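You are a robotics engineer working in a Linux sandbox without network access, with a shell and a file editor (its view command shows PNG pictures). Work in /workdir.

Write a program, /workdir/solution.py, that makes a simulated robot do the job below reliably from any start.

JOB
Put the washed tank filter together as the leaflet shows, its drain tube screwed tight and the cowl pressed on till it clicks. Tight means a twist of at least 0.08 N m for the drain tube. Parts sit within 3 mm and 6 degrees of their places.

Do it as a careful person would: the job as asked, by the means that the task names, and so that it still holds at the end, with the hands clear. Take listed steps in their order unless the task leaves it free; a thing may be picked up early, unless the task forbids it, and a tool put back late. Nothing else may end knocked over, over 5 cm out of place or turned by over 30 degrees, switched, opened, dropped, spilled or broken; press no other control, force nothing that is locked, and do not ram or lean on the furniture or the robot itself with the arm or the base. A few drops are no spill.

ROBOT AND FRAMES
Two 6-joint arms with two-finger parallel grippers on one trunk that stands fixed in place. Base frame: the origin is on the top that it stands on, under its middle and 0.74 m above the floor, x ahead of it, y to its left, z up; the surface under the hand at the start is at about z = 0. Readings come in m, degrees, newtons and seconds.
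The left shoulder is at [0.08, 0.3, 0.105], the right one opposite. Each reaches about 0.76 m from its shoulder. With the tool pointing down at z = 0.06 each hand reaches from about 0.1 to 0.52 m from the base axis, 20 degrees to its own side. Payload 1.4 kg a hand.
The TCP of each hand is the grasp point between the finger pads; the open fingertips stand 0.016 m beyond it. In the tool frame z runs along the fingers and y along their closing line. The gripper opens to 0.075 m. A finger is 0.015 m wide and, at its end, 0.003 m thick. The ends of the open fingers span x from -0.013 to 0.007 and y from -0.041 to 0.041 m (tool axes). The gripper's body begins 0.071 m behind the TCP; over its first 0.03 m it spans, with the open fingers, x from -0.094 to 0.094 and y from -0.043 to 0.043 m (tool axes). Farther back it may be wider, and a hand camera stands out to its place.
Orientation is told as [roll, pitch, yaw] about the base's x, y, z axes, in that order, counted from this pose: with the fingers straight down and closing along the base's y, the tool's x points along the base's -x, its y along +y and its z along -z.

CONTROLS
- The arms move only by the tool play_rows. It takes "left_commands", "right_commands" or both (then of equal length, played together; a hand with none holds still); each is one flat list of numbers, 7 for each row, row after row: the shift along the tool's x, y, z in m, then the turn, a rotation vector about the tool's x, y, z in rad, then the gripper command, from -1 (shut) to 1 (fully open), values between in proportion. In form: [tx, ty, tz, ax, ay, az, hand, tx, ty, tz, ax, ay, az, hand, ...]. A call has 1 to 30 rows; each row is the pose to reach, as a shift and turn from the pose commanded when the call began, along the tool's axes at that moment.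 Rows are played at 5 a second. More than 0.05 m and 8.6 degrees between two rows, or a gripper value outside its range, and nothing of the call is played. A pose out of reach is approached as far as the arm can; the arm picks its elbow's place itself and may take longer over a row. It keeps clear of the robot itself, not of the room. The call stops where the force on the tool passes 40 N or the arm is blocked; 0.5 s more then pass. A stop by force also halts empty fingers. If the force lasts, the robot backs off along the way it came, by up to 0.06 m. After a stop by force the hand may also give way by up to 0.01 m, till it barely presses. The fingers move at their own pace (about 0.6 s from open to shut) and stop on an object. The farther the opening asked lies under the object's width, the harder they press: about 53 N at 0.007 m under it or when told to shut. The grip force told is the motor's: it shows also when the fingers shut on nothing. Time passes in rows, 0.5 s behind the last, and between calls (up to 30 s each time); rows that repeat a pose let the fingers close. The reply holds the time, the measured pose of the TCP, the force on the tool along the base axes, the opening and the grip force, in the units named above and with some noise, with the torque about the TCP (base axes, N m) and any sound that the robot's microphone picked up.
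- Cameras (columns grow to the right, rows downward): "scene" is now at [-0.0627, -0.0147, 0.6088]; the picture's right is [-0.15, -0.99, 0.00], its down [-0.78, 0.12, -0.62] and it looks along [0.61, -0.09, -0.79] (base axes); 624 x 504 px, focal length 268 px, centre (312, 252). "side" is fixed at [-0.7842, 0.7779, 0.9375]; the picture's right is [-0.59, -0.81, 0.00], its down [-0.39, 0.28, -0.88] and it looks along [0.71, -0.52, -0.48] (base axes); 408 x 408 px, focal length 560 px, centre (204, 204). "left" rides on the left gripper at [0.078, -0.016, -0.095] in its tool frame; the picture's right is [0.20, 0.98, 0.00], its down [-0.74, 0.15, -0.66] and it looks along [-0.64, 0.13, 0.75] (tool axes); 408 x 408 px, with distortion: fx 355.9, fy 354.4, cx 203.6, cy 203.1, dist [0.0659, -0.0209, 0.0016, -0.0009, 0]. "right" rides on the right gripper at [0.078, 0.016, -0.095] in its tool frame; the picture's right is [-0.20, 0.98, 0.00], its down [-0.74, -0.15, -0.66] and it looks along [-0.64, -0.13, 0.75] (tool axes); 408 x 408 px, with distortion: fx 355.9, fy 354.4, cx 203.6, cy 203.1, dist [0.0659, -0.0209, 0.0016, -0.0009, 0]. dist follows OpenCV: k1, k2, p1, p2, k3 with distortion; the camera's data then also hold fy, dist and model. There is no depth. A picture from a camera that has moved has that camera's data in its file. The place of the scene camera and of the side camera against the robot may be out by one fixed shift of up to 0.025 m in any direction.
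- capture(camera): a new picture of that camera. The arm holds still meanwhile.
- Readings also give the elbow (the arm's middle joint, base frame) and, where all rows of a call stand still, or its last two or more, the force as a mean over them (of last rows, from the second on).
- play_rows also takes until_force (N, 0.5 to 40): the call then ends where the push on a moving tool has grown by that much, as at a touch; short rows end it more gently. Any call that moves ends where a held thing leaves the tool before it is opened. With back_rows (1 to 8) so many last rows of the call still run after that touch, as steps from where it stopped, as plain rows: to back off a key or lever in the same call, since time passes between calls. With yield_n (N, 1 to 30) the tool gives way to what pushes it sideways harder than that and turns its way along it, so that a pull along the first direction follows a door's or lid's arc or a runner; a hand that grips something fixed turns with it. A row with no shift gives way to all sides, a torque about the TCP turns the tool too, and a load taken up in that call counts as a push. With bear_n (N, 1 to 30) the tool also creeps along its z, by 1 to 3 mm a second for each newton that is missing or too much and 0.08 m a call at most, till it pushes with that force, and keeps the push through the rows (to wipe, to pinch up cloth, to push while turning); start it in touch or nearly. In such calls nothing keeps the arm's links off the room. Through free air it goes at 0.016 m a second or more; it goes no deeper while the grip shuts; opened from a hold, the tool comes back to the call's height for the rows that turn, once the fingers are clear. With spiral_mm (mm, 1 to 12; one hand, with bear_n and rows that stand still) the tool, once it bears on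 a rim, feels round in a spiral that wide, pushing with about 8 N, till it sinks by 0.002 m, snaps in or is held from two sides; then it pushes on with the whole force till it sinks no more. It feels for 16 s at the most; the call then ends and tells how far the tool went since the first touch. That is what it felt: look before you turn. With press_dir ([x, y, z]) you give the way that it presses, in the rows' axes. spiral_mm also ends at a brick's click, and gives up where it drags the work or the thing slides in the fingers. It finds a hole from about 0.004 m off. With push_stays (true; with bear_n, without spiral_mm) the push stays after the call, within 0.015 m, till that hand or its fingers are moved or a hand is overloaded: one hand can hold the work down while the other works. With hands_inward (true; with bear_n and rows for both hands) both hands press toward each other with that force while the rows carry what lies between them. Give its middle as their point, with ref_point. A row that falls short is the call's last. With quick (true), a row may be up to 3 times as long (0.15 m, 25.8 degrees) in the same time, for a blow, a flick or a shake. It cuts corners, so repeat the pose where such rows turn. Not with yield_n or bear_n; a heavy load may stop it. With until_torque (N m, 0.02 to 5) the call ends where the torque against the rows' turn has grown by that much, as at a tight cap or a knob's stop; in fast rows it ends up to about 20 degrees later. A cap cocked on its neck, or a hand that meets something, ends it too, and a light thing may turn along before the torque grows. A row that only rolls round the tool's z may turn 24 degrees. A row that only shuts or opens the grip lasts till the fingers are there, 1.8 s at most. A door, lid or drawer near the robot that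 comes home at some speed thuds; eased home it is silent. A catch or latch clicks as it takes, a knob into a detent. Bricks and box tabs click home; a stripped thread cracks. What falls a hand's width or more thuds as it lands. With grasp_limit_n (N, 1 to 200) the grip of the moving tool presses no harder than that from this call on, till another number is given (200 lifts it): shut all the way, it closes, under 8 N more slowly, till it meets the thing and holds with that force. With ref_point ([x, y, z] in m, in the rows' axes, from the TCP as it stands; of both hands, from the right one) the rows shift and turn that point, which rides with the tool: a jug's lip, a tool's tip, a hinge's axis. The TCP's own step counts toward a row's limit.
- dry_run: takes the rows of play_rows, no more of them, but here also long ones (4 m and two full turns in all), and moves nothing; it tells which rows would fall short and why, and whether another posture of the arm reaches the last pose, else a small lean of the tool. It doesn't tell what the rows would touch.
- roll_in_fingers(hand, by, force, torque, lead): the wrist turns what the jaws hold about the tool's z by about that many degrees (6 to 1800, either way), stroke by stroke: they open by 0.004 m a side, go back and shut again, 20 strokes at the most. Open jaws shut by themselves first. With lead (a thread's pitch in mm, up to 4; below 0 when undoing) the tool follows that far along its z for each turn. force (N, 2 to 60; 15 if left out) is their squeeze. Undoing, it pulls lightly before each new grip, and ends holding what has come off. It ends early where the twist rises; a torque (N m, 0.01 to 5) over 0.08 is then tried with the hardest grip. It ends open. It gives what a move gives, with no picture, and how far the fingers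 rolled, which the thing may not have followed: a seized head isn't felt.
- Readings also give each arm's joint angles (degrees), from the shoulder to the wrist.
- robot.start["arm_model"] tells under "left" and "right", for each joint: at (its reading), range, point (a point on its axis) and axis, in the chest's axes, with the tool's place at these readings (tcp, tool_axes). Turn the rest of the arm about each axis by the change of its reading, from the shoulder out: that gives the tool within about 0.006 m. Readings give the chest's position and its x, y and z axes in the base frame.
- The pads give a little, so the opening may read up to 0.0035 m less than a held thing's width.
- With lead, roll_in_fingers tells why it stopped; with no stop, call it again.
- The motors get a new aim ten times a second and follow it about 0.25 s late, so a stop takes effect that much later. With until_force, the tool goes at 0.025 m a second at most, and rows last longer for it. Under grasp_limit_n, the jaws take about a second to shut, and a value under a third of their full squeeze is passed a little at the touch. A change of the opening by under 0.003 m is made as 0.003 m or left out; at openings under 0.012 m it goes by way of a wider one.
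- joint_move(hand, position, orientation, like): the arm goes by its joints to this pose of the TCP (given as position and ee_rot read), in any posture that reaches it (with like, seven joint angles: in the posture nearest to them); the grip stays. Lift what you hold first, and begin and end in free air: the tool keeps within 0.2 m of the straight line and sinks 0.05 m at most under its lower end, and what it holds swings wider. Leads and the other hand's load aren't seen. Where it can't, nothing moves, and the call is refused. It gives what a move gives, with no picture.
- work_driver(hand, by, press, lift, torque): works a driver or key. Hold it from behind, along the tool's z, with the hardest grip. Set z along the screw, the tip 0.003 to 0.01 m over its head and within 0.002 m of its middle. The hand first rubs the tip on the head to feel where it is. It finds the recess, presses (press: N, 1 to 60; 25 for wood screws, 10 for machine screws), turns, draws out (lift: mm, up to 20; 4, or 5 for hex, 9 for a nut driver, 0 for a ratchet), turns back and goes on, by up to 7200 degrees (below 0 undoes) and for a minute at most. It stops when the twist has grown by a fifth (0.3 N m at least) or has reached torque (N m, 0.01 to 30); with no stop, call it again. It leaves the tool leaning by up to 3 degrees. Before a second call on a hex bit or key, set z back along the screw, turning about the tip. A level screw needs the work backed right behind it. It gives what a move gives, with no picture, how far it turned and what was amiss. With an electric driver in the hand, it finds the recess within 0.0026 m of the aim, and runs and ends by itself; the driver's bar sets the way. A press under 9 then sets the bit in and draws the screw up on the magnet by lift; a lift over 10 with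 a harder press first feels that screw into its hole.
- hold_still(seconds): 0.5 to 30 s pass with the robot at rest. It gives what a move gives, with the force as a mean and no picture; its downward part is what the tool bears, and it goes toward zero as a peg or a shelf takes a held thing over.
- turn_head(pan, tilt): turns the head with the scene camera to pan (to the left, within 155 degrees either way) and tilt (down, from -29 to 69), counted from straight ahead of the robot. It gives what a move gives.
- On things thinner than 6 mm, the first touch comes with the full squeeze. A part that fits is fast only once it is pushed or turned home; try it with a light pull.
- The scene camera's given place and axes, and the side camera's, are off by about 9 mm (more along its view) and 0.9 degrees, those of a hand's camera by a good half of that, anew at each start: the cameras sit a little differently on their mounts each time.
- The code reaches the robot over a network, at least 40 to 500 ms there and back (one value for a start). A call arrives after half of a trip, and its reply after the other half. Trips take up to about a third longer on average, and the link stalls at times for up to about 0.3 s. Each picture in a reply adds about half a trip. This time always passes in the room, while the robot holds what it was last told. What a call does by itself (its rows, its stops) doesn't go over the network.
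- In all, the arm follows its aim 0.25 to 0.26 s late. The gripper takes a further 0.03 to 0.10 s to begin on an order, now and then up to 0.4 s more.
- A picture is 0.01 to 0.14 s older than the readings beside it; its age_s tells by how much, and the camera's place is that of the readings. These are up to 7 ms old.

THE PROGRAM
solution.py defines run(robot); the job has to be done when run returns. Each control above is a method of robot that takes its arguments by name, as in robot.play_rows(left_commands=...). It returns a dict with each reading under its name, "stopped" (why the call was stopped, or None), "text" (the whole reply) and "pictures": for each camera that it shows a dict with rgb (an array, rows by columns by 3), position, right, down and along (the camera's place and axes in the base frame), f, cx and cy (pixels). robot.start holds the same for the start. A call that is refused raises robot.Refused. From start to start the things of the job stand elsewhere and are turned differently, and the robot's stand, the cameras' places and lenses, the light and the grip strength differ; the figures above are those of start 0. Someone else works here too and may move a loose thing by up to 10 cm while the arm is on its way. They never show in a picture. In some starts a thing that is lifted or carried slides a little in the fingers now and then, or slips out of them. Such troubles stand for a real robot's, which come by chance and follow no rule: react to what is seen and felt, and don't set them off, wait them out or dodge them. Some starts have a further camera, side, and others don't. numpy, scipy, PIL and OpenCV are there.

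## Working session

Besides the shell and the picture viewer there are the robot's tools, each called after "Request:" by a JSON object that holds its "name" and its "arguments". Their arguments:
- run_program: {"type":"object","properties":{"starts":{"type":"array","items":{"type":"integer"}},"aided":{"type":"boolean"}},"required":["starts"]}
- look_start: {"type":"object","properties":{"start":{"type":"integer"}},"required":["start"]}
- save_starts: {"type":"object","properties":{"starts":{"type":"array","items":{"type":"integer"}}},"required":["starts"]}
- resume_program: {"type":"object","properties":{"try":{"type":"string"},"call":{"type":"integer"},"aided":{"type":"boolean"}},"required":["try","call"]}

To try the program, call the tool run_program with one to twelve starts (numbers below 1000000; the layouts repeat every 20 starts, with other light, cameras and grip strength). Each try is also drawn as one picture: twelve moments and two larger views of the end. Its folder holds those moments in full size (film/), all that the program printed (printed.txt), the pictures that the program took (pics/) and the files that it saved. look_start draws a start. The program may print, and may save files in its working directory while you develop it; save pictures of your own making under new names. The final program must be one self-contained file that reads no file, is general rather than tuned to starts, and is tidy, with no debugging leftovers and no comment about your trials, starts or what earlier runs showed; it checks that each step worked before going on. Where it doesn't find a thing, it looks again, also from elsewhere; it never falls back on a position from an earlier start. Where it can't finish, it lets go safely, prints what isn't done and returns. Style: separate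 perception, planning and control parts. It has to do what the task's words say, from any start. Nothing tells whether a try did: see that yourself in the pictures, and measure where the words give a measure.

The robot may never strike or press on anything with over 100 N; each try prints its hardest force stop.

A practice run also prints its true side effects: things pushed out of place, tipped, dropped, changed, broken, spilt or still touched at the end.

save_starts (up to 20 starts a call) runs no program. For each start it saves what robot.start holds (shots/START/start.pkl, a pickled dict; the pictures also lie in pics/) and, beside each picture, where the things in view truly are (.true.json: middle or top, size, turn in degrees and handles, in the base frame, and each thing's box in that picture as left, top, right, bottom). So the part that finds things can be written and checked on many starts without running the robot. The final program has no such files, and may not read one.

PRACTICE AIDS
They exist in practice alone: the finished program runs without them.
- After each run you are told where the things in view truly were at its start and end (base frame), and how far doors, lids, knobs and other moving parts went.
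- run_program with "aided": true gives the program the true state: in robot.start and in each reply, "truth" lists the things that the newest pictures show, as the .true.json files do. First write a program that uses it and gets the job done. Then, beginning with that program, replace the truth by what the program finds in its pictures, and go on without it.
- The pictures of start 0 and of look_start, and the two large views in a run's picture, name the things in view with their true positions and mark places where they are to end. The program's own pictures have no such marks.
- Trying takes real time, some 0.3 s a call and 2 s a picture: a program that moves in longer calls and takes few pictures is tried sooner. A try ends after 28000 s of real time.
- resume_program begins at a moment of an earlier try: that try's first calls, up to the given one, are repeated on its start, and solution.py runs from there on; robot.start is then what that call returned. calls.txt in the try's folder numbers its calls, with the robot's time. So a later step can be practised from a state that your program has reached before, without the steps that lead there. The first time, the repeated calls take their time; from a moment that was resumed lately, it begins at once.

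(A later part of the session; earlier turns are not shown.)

View /tmp/s.png

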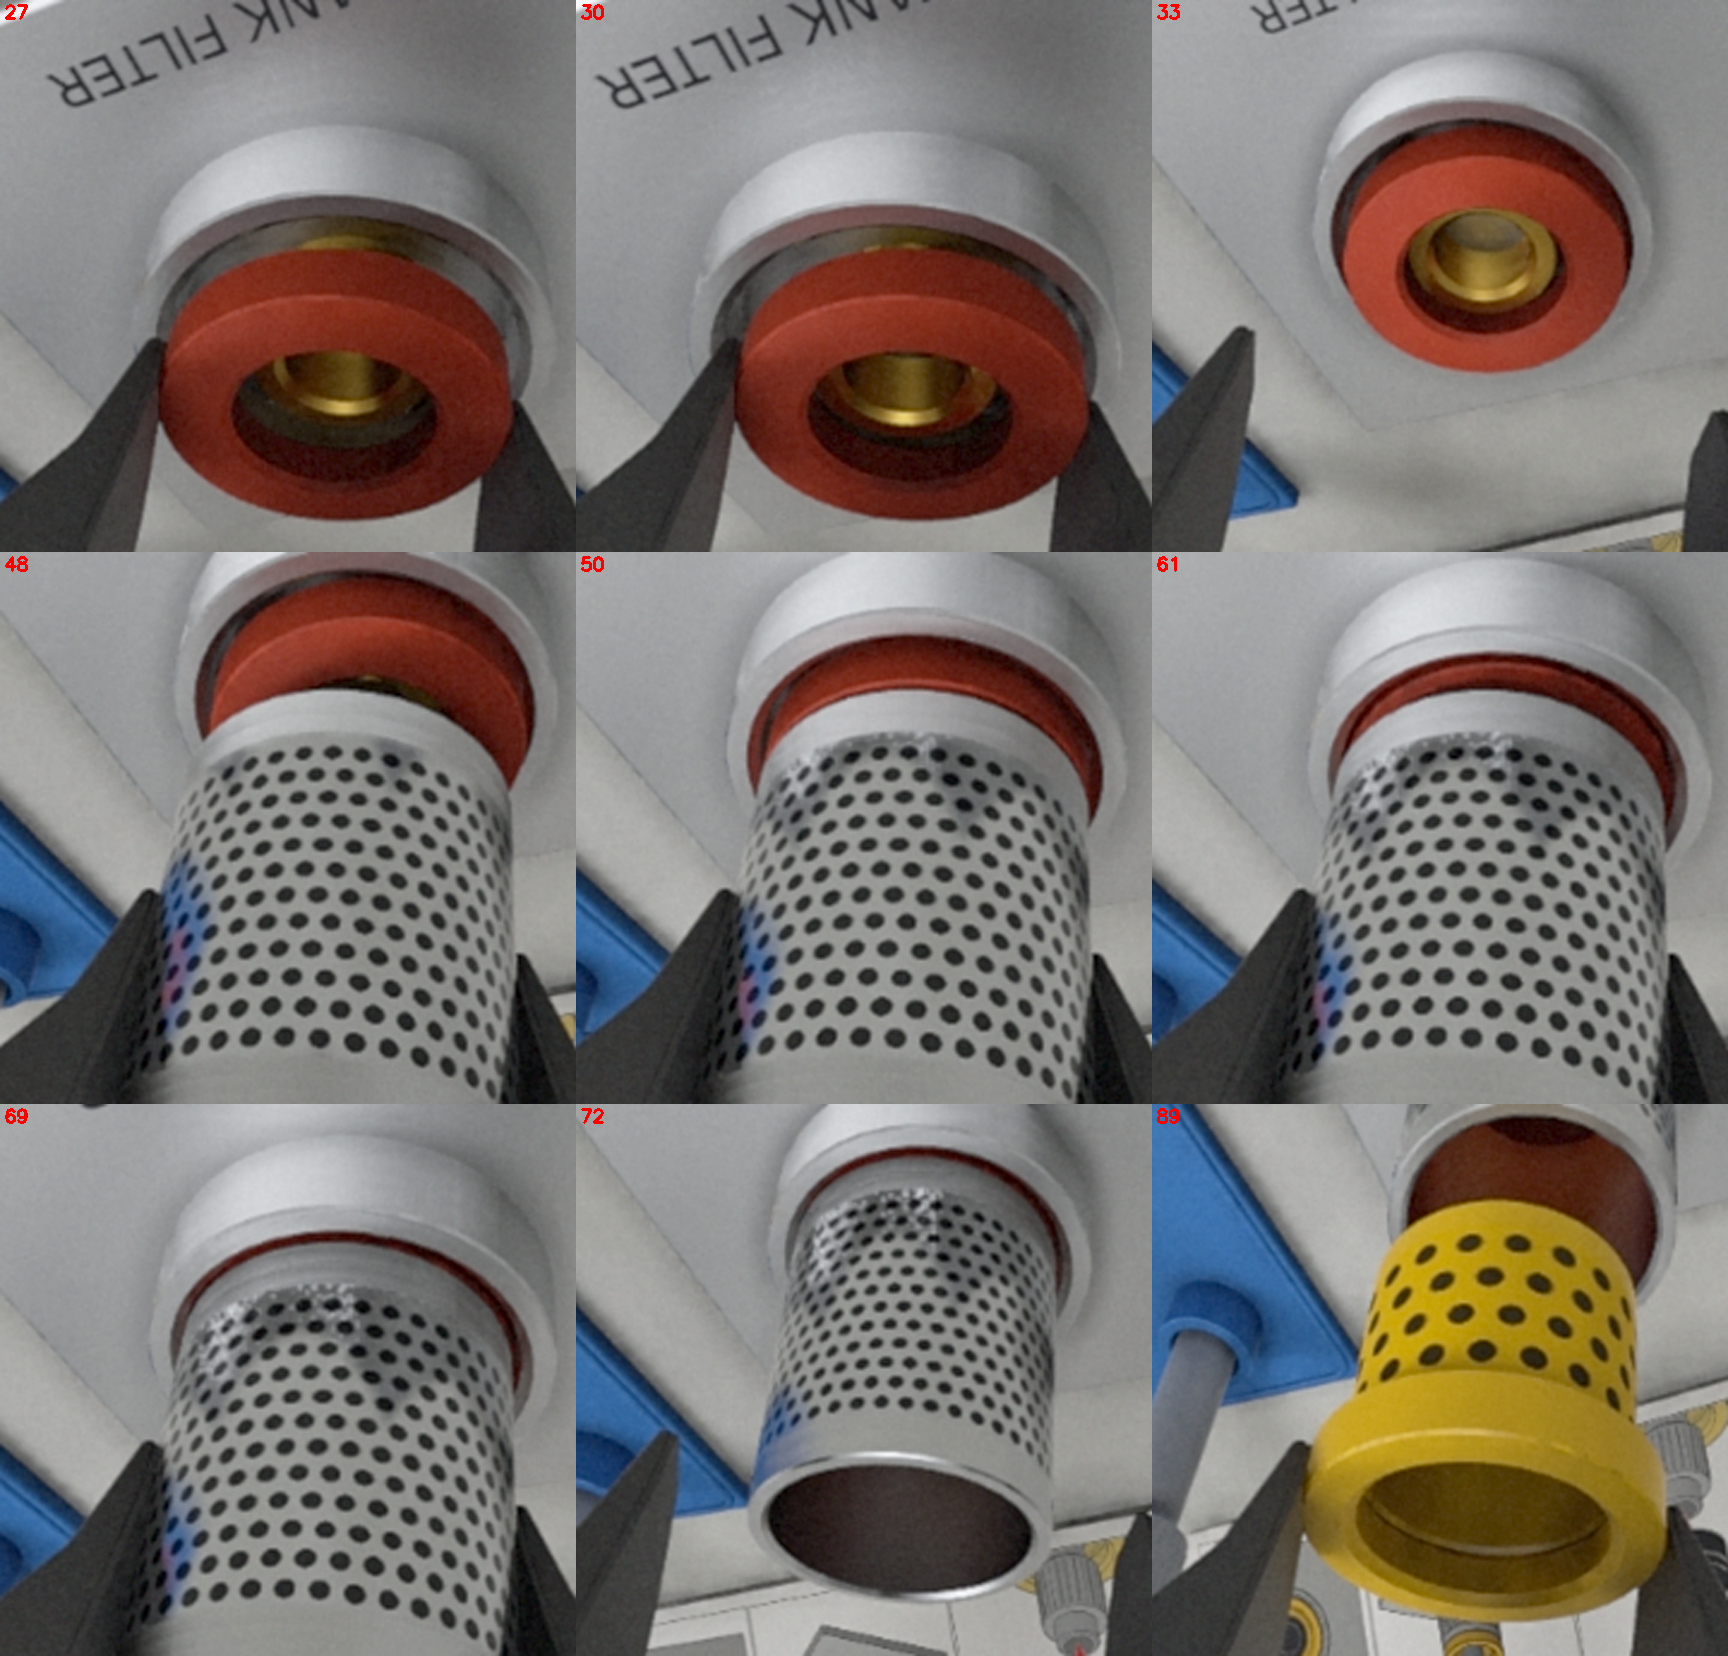

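```bash
cd /workdir && ls && wc -l src/*.py dev/*.py tools/*.py
```

```text
build.sh
dev
pics
runs
shots
solution.py
src
start0
tools
   177 src/1_geometry.py
   221 src/2_models.py
   561 src/3_perception.py
   203 src/4_planning.py
   100 src/5_control.py
   116 src/6_job.py
  1378 dev/core.py
    19 dev/e1.py
    24 dev/e2.py
    24 dev/e3.py
   156 dev/hooks.py
    82 dev/lib0.py
    28 dev/vis0.py
   159 dev/vis1.py
    39 tools/armfit.py
    45 tools/ba.py
    18 tools/crop.py
    48 tools/fingerfit.py
    19 tools/lay.py
     8 tools/ld.py
     8 tools/raw.py
    32 tools/rz.py
    12 tools/sheet.py
    21 tools/t_plan.py
    14 tools/t_scene.py
    22 tools/t_track.py
    10 tools/vs.py
  3544 total
```

```bash
cd /workdir && cat src/1_geometry.py src/2_models.py
```

```text
"""Puts the tank filter together: seal, mesh filter, crumb basket, drain tube, cowl.

Perception fits edge models of the parts to the pictures and keeps one joint estimate of
where the parts, the cameras and the hands truly are. Planning picks a hand, a grasp and a
clear path. Control moves the soft arms by that estimate. The job strings the steps together
and checks each of them.
"""
import re
from collections import namedtuple

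import cv2
import numpy as np
from scipy.spatial.transform import Rotation

MM = 1e-3
DEG = np.pi / 180
HANDS = ("left", "right")
UP = np.array([0.0, 0.0, 1.0])
FINGERS_DOWN = np.diag([-1.0, 1.0, -1.0])


class StepFailed(Exception):
    """A step could not be done; the text says why."""


# ======================================================================================
# Geometry
# ======================================================================================

def turn(rotvec):
    return Rotation.from_rotvec(rotvec).as_matrix()


def turn_of(matrix):
    return Rotation.from_matrix(matrix).as_rotvec()


def about(axis, angle):
    """Rotations about one coordinate axis, for one angle or an array of them."""
    angle = np.asarray(angle, float)
    i, j = (axis + 1) % 3, (axis + 2) % 3
    out = np.zeros(angle.shape + (3, 3))
    out[..., axis, axis] = 1
    out[..., i, i] = out[..., j, j] = np.cos(angle)
    out[..., j, i] = np.sin(angle)
    out[..., i, j] = -np.sin(angle)
    return out


def pose(position=(0, 0, 0), rotation=np.eye(3)):
    position, rotation = np.asarray(position, float), np.asarray(rotation, float)
    out = np.zeros(np.broadcast_shapes(position.shape[:-1], rotation.shape[:-2]) + (4, 4))
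    out[..., :3, :3], out[..., :3, 3], out[..., 3, 3] = rotation, position, 1
    return out


def inverse(frame):
    return np.linalg.inv(frame)


def apply(frame, points):
    points = np.asarray(points, float)
    moved = points @ np.swapaxes(frame[..., :3, :3], -1, -2)
    return moved + (frame[..., None, :3, 3] if points.ndim > 1 else frame[..., :3, 3])


def nudged(frame, change):
    """A frame shifted, and turned about its own origin, along its parent's axes."""
    return pose(frame[..., :3, 3] + change[..., :3], turn(change[..., 3:]) @ frame[..., :3, :3])


def difference(frame, reference):
    """The change that nudges the reference onto the frame."""
    swing = turn_of(frame[..., :3, :3] @ np.swapaxes(reference[..., :3, :3], -1, -2))
    return np.concatenate([frame[..., :3, 3] - reference[..., :3, 3], swing], -1)


def shifted(frame, shift):
    return pose(frame[..., :3, 3] + shift, frame[..., :3, :3])


def raised(frame, height):
    return shifted(frame, UP * height)


def between(start, end, shares):
    return nudged(start, np.multiply.outer(shares, difference(end, start)))


def unit(vectors):
    return vectors / (np.linalg.norm(vectors, axis=-1, keepdims=True) + 1e-12)


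def swing_onto(source, target):
    """The smallest rotation that takes one direction onto another."""
    normal = np.cross(source, target)
    return turn(unit(normal) * np.arctan2(np.linalg.norm(normal), source @ target))


def lean_of(frame):
    return np.arccos(np.clip(frame[2, 2], -1, 1))


def spread(shift, swing, axes=np.eye(3)):
    """The covariance of a frame from its doubts (mm and degrees) along three axes."""
    root = np.kron(np.eye(2), axes) * np.r_[np.ones(3) * shift * MM, np.ones(3) * swing * DEG]
    return root @ root.T


class Kinematics:
    """Closed-form kinematics of one arm; both arms use the right arm's signs for their joints."""

    def __init__(self, start, hand):
        model, used = start["arm_model"][hand], [0, 1, 3, 4, 5, 6]
        points = np.array(model["point"])[used] + start["chest position"]
        axes = unit(np.array(model["axis"])[used])
        at = np.radians(model["at"])[used]
        frame, rest = np.eye(4), []
        for point, axis, angle in zip(points, axes, np.radians([0, 0, 90, 90, 90, 0]) - at):
            rest.append(apply(frame, point))
            rotation = turn(axis * angle)
            frame = frame @ pose(point - rotation @ point, rotation)
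        tcp = apply(frame, np.add(model["tcp"], start["chest position"]))
        wrist = np.array([rest[5][0], rest[5][1], rest[4][2]])
        forearm = rest[3] - rest[2]
        self.base = np.array([rest[0][0], rest[0][1], rest[1][2]])
        self.offset = rest[1][0] - rest[0][0]
        self.upper = rest[2][2] - rest[1][2]
        self.fore = np.hypot(forearm[0], forearm[2])
        self.crook = np.arctan2(forearm[2], forearm[0])
        self.link = rest[3][2] - wrist[2]
        self.tool = FINGERS_DOWN @ (tcp - wrist)
        self.limits = np.radians(model["range"])[used]
        self.limits[0] = np.sort(self.limits[0] * np.sign(axes[0, 2]))
        self.limits[4] -= np.pi / 2

    def skeleton(self, joints):
        """Shoulder, elbow, forearm end and wrist."""
        joints = np.asarray(joints)
        pitch = np.cumsum(joints[..., 1:4], -1) - [0, self.crook, 0]
        lengths = [self.upper, self.fore, self.link]
        lead = np.zeros(joints.shape[:-1] + (1,))
        out = self.offset + np.concatenate([lead, np.cumsum(np.sin(pitch) * lengths, -1)], -1)
        high = np.concatenate([lead, np.cumsum(np.cos(pitch) * lengths, -1)], -1)
        return self.base + np.stack([out * np.cos(joints[..., :1]), out * np.sin(joints[..., :1]), high], -1)

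    def forward(self, joints):
        joints = np.asarray(joints)
        rotation = (about(2, joints[..., 0]) @ about(1, joints[..., 1:4].sum(-1) - np.pi) @ FINGERS_DOWN
                    @ about(0, joints[..., 4]) @ about(2, joints[..., 5]))
        return pose(self.skeleton(joints)[..., 3, :] + rotation @ self.tool, rotation)

    def solve(self, frames):
        """Joint angles for tool poses, and how far (rad) they stay from the arm's limits."""
        rotation = frames[..., :3, :3]
        wrist = frames[..., :3, 3] - rotation @ self.tool - self.base
        yaw = np.arctan2(wrist[..., 1], wrist[..., 0])
        behind = np.abs(yaw) > 125 * DEG
        yaw = np.where(behind, yaw - np.pi * np.sign(yaw), yaw)
        local = about(2, -yaw) @ rotation
        pitch = np.arctan2(local[..., 0, 2], local[..., 2, 2])
        pitch = np.where(pitch < -np.pi / 6, pitch + 2 * np.pi, pitch)
        side = -np.arcsin(np.clip(local[..., 1, 2], -1, 1))
        roll = np.arctan2(local[..., 1, 0], local[..., 1, 1])
        out = np.hypot(wrist[..., 0], wrist[..., 1]) * np.where(behind, -1, 1)
        out = out - self.offset - self.link * np.sin(pitch)
        high = wrist[..., 2] - self.link * np.cos(pitch)
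        cosine = (out ** 2 + high ** 2 - self.upper ** 2 - self.fore ** 2) / (2 * self.upper * self.fore)
        bend = np.arccos(np.clip(cosine, -1, 1))
        shoulder = np.arctan2(out, high) - np.arctan2(self.fore * np.sin(bend), self.upper + self.fore * np.cos(bend))
        elbow = bend + self.crook
        joints = np.stack([yaw, shoulder, elbow, pitch - shoulder - elbow, side, roll], -1)
        return joints, np.where(np.abs(cosine) < 1, self.margin(joints), -1.0)

    def margin(self, joints):
        free = np.minimum(joints - self.limits[:, 0], self.limits[:, 1] - joints).min(-1)
        return np.minimum(free, joints[..., 2] - self.crook - 10 * DEG)


# ======================================================================================
# Models of the parts and of the robot's body (sizes in mm)
# ======================================================================================

PLAIN, RED, YELLOW, BLUE, BLACK, GREY, STEEL = range(7)


class Outline(namedtuple("Outline", "points along outward rim tint")):
    """Points on a model's edges; rim marks those on its silhouette."""

    @classmethod
    def of(cls, points, along, outward, rim, tint):
        count = len(points)
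        return cls(points, np.broadcast_to(along, (count, 3)), np.broadcast_to(outward, (count, 3)),
                   np.broadcast_to(rim, count), np.full(count, tint))

    @classmethod
    def joined(cls, outlines):
        return cls(*map(np.concatenate, zip(*outlines)))

    def take(self, which):
        return Outline(*(field[which] for field in self))

    def thinned(self, most):
        return self.take(slice(None, None, len(self.points) // most + 1))


def box_distance(beyond):
    """Signed distance from a box, given how far points lie beyond each pair of its faces."""
    return np.sqrt(sum(np.maximum(b, 0) ** 2 for b in beyond)) + np.minimum(np.maximum.reduce(beyond), 0)


class Turned:
    """A body of revolution: corners (radius, height) counter-clockwise; faint ones leave no clear edge."""

    def __init__(self, corners, tint=PLAIN, faint=(), at=(0, 0, 0)):
        self.corners, self.tint, self.faint, self.at = np.array(corners) * MM, tint, faint, np.array(at) * MM
        self.sides = np.roll(self.corners, -1, 0) - self.corners
        self.normals = unit(self.sides[:, ::-1] * [1, -1])
        self.drums = [(max(r, r + dr), z, z + dz) for (r, z), (dr, dz) in zip(self.corners, self.sides) if dz > 0]

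    def skin(self):
        """Points on the outside."""
        ring = about(2, np.arange(12) * 30 * DEG)[:, :, 0]
        return self.at + np.concatenate([ring * r + UP * z for r, low, high in self.drums
                                         for z in np.linspace(low, high, int((high - low) / 0.02) + 2)])

    def distance(self, points):
        points = points - self.at
        radius, height = np.hypot(points[..., 0], points[..., 1]), points[..., 2]
        return np.minimum.reduce([box_distance([radius - r, np.maximum(low - height, height - high)])
                                  for r, low, high in self.drums])

    def hides(self, eye, points):
        """Which points lie behind the body as seen from the eye."""
        rays, eye = points - eye, eye - self.at
        a, b, c = rays[:, 0] ** 2 + rays[:, 1] ** 2, rays[:, :2] @ eye[:2], eye[:2] @ eye[:2]
        hidden = np.zeros(len(rays), bool)
        for (r, z), (dr, dz) in zip(self.corners, self.sides):
            if dz == 0:
                t = (z - eye[2]) / (rays[:, 2] + 1e-12)
                radius = np.sqrt(np.abs(a * t * t + 2 * b * t + c))
                hidden |= (t > 0) & (t < 0.995) & ((radius - r) * (radius - r - dr) < 0)
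                continue
            slope, level = dr / dz * rays[:, 2], r + dr / dz * (eye[2] - z)
            square, half = a - slope ** 2 + 1e-15, b - level * slope
            gap = half ** 2 - square * (c - level ** 2)
            for sign in (-1, 1):
                t = (sign * np.sqrt(np.abs(gap)) - half) / square
                share = (eye[2] + t * rays[:, 2] - z) / dz
                hidden |= (gap > 0) & (t > 0) & (t < 0.995) & (share >= 0) & (share <= 1)
        return hidden

    def outline(self, eye, step):
        eye, pieces = eye - self.at, []
        for i, (r, z) in enumerate(self.corners):
            before, after = self.normals[i - 1], self.normals[i]
            if r > 0 and i not in self.faint:
                spokes = about(2, np.linspace(0, 2 * np.pi, max(12, int(2 * np.pi * r / step)), endpoint=False))
                points = spokes @ [r, 0, z]
                faces = [spokes @ [n[0], 0, n[1]] for n in (before, after)]
                first, second = (((eye - points) * face).sum(1) > 0 for face in faces)
                convex = before[0] * after[1] > before[1] * after[0]
                ring = Outline.of(points + self.at, spokes[:, :, 1], unit(sum(faces)), first != second, self.tint)
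                pieces.append(ring.take(first | second if convex else first & second))
            count = int(np.linalg.norm(self.sides[i]) / step)
            cosine = (after[0] * r - after[1] * (eye[2] - z)) / (after[0] * np.hypot(*eye[:2]) + 1e-12)
            if after[0] > 0.3 and count and abs(cosine) < 1:
                flank = [r, z] + np.outer((np.arange(count) + 0.5) / count, self.sides[i])
                for spoke in about(2, np.arctan2(eye[1], eye[0]) + np.arccos(cosine) * np.array([-1, 1])):
                    plane = spoke[:, ::2].T
                    pieces.append(Outline.of(flank @ plane + self.at, unit(self.sides[i]) @ plane,
                                             after @ plane, True, self.tint))
        return Outline.joined(pieces)


class Slab:
    """A square plate: corners (half width, height) of its edge, from the bottom up."""

    def __init__(self, corners, tint=PLAIN):
        self.corners, self.tint = np.array(corners) * MM, tint
        self.half, self.top = self.corners.max(0)

    def distance(self, points):
        return box_distance([np.abs(points[..., 0]) - self.half, np.abs(points[..., 1]) - self.half,
                             points[..., 2] - self.top])

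    def hides(self, eye, points):
        return np.zeros(len(points), bool)

    def outline(self, eye, step):
        pieces, run = [], np.arange(5 * MM - self.half, self.half - 5 * MM, 1.5 * step)
        for side in about(2, np.arange(4) * 90 * DEG):
            rise = np.arctan2(eye[2] - self.corners[:, 1], eye @ side[:, 0] - self.corners[:, 0])
            half, height = self.corners[rise.argmax()]
            outward = side @ [np.sin(rise.max()), 0, -np.cos(rise.max())]
            pieces.append(Outline.of(side @ [half, 0, height] + np.outer(run, side[:, 1]), side[:, 1],
                                     outward, True, self.tint))
        return Outline.joined(pieces)


class Fingers:
    """The silhouette of the open fingers in their own hand's camera, in the tool frame."""

    CORNERS = np.array([[6.1, 24.4, -52], [5.8, 7.5, -10.9], [5.6, 2.7, 16.8], [5, 0, 16.4],
                        [-5.4, 0, 16.4], [-18.1, 0, 2.35], [-53.7, 2.5, -37]]) * MM
    OUTWARD = unit(np.array([[1, 1, 0], [1, 1, 0], [1, 0, 1], [0, -1, 1], [-1, -1, 1], [-1, -1, 1]]))

    def __init__(self, gap):
        self.gap = gap

    def hides(self, eye, points):
        return np.zeros(len(points), bool)

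    def outline(self, eye, step):
        pieces = []
        for mirror in np.array([[1, 1, 1], [1, -1, 1]]):
            corners = (self.CORNERS + [0, self.gap / 2, 0]) * mirror
            for start, side, outward in zip(corners, np.diff(corners, axis=0), self.OUTWARD * mirror):
                count = int(np.linalg.norm(side) / step) + 1
                points = start + np.outer((np.arange(count) + 0.5) / count, side)
                pieces.append(Outline.of(points, unit(side), outward, True, BLACK))
        return Outline.joined(pieces)


class Thing:
    """A rigid thing made of shapes."""

    def __init__(self, *shapes):
        self.shapes = shapes

    def distance(self, points):
        return np.minimum.reduce([shape.distance(points) for shape in self.shapes])

    def hides(self, eye, points):
        return np.logical_or.reduce([shape.hides(eye, points) for shape in self.shapes])

    def outline(self, eye, step):
        """The edges that the thing does not hide itself."""
        outline = Outline.joined([shape.outline(eye, step) for shape in self.shapes])
        return outline.take(~self.hides(eye, outline.points + 0.1 * MM * outline.outward))


class Part(Thing):
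    """A round loose part; its frame lies in the middle of its bottom face."""

    def __init__(self, shape, lying_slope):
        super().__init__(shape)
        self.radius, self.height = shape.corners.max(0)
        self.skin, self.lying_slope = shape.skin(), lying_slope * DEG


PARTS = {
    "seal": Part(Turned([(17, 0), (29, 0), (29, 10), (17, 10)], RED), 0),
    "basket": Part(Turned([(11, 0), (24.3, 0), (24.3, 41), (29, 41), (29, 51), (22.6, 51), (20.7, 49.4),
                           (20.7, 3), (11, 3)], YELLOW, faint=(0, 2, 7)), 6.5),
    "cowl": Part(Turned([(0, 0), (17, 0), (17, 20.2), (11, 26), (0, 26)], BLACK), 0),
    "mesh": Part(Turned([(17, 0), (29, 0), (29, 70), (25.4, 70), (25.4, 3), (17, 3)], STEEL, faint=(0, 4, 5)), 0),
    "tube": Part(Turned([(0, 0), (9.9, 0), (9.9, 95), (15, 99), (15, 127), (10, 127), (10, 138), (0, 138)],
                        GREY, faint=(2, 5)), 2.9),
}
BOARD = Slab([(99.5, 0), (99.8, 1.6), (100, 7), (98.5, 8.2)], BLUE)
HOLDER = Turned([(11.5, 8), (16, 8), (16, 28), (11.5, 28)], faint=(0, 1), at=(58, 62, 0))
PLATE = Slab([(64.5, 0), (65, 1), (65, 9), (64, 10)])
WALL = Turned([(30.7, 10), (36, 10), (36, 28), (32.1, 28), (30.7, 25.5)], faint=(0,))
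BOSS = Turned([(10.6, 10), (15.7, 10), (15.7, 28), (11.8, 28), (10.6, 26.3)], YELLOW, faint=(0,))
THINGS = {"board": Thing(BOARD, HOLDER), "sump": Thing(PLATE, WALL, BOSS), **PARTS}

FINGERTIP = 16.6 * MM
FULL_GAP = 75 * MM
CAMERA_MOUNTS = {"left": pose([0.078, -0.016, -0.0945], turn([-0.5989, -0.4883, 1.3038])),
                 "right": pose([0.078, 0.016, -0.0945], turn([-0.5147, -0.6318, 1.6902]))}
HEAD_POST = np.array([[0, 0, 0.03], [-0.02, 0, 0.2], [-0.05, 0, 0.4], [-0.07, 0, 0.6]])


def gripper_blocks(hand, gap):
    """The gripper as convex blocks of 8 corners in the tool frame: the fingers', then the body's and the camera's."""
    def block(*sections):
        return [[x, y, z] for z, xs, ys in sections for x in xs for y in ys]

    finger = [(16.6, -5.4, 2.8), (2.4, -18.1, 5.2), (-10.9, -30, 7.5), (-37, -54, 18.2), (-65, -90, 29)]
    inner, side = gap / 2 / MM, np.sign(CAMERA_MOUNTS[hand][1, 3])
    fingers = [block(*[(z, (far, 6), (sign * inner, sign * (inner + thick))) for z, far, thick in pair])
               for sign in (-1, 1) for pair in zip(finger, finger[1:])]
    body = [block((-64, (-94, 7), (-52, 52)), (-100, (-94, 7), (-52, 52))),
            block((-100, (-76, -12), (-32, 32)), (-150, (-76, -12), (-32, 32))),
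            block((-105, (-12, 70), (0, side * 30)), (-125, (-12, 70), (0, side * 30))),
            block((-89, (70, 104), (0, side * 36)), (-123, (70, 104), (0, side * 36)))]
    return np.array(fingers) * MM, np.array(body) * MM


def arm_balls(arm, joints):
    """Middles and radii of balls that cover an arm from its foot to its wrist."""
    bones = arm.skeleton(joints)
    foot = np.broadcast_to(arm.base * [1, 1, 0.3], bones[..., :1, :].shape)
    shares = np.linspace(0, 1, 5, endpoint=False)[:, None]
    links = [bones[..., i, None, :] * (1 - shares) + bones[..., i + 1, None, :] * shares for i in (0, 1)]
    radii = np.r_[55, 55, 45, 42, 42, 45, 55, 45, 40, 40, 40, 45, 45] * MM
    return np.concatenate([foot, *links, bones[..., 2:, :]], -2), radii
```

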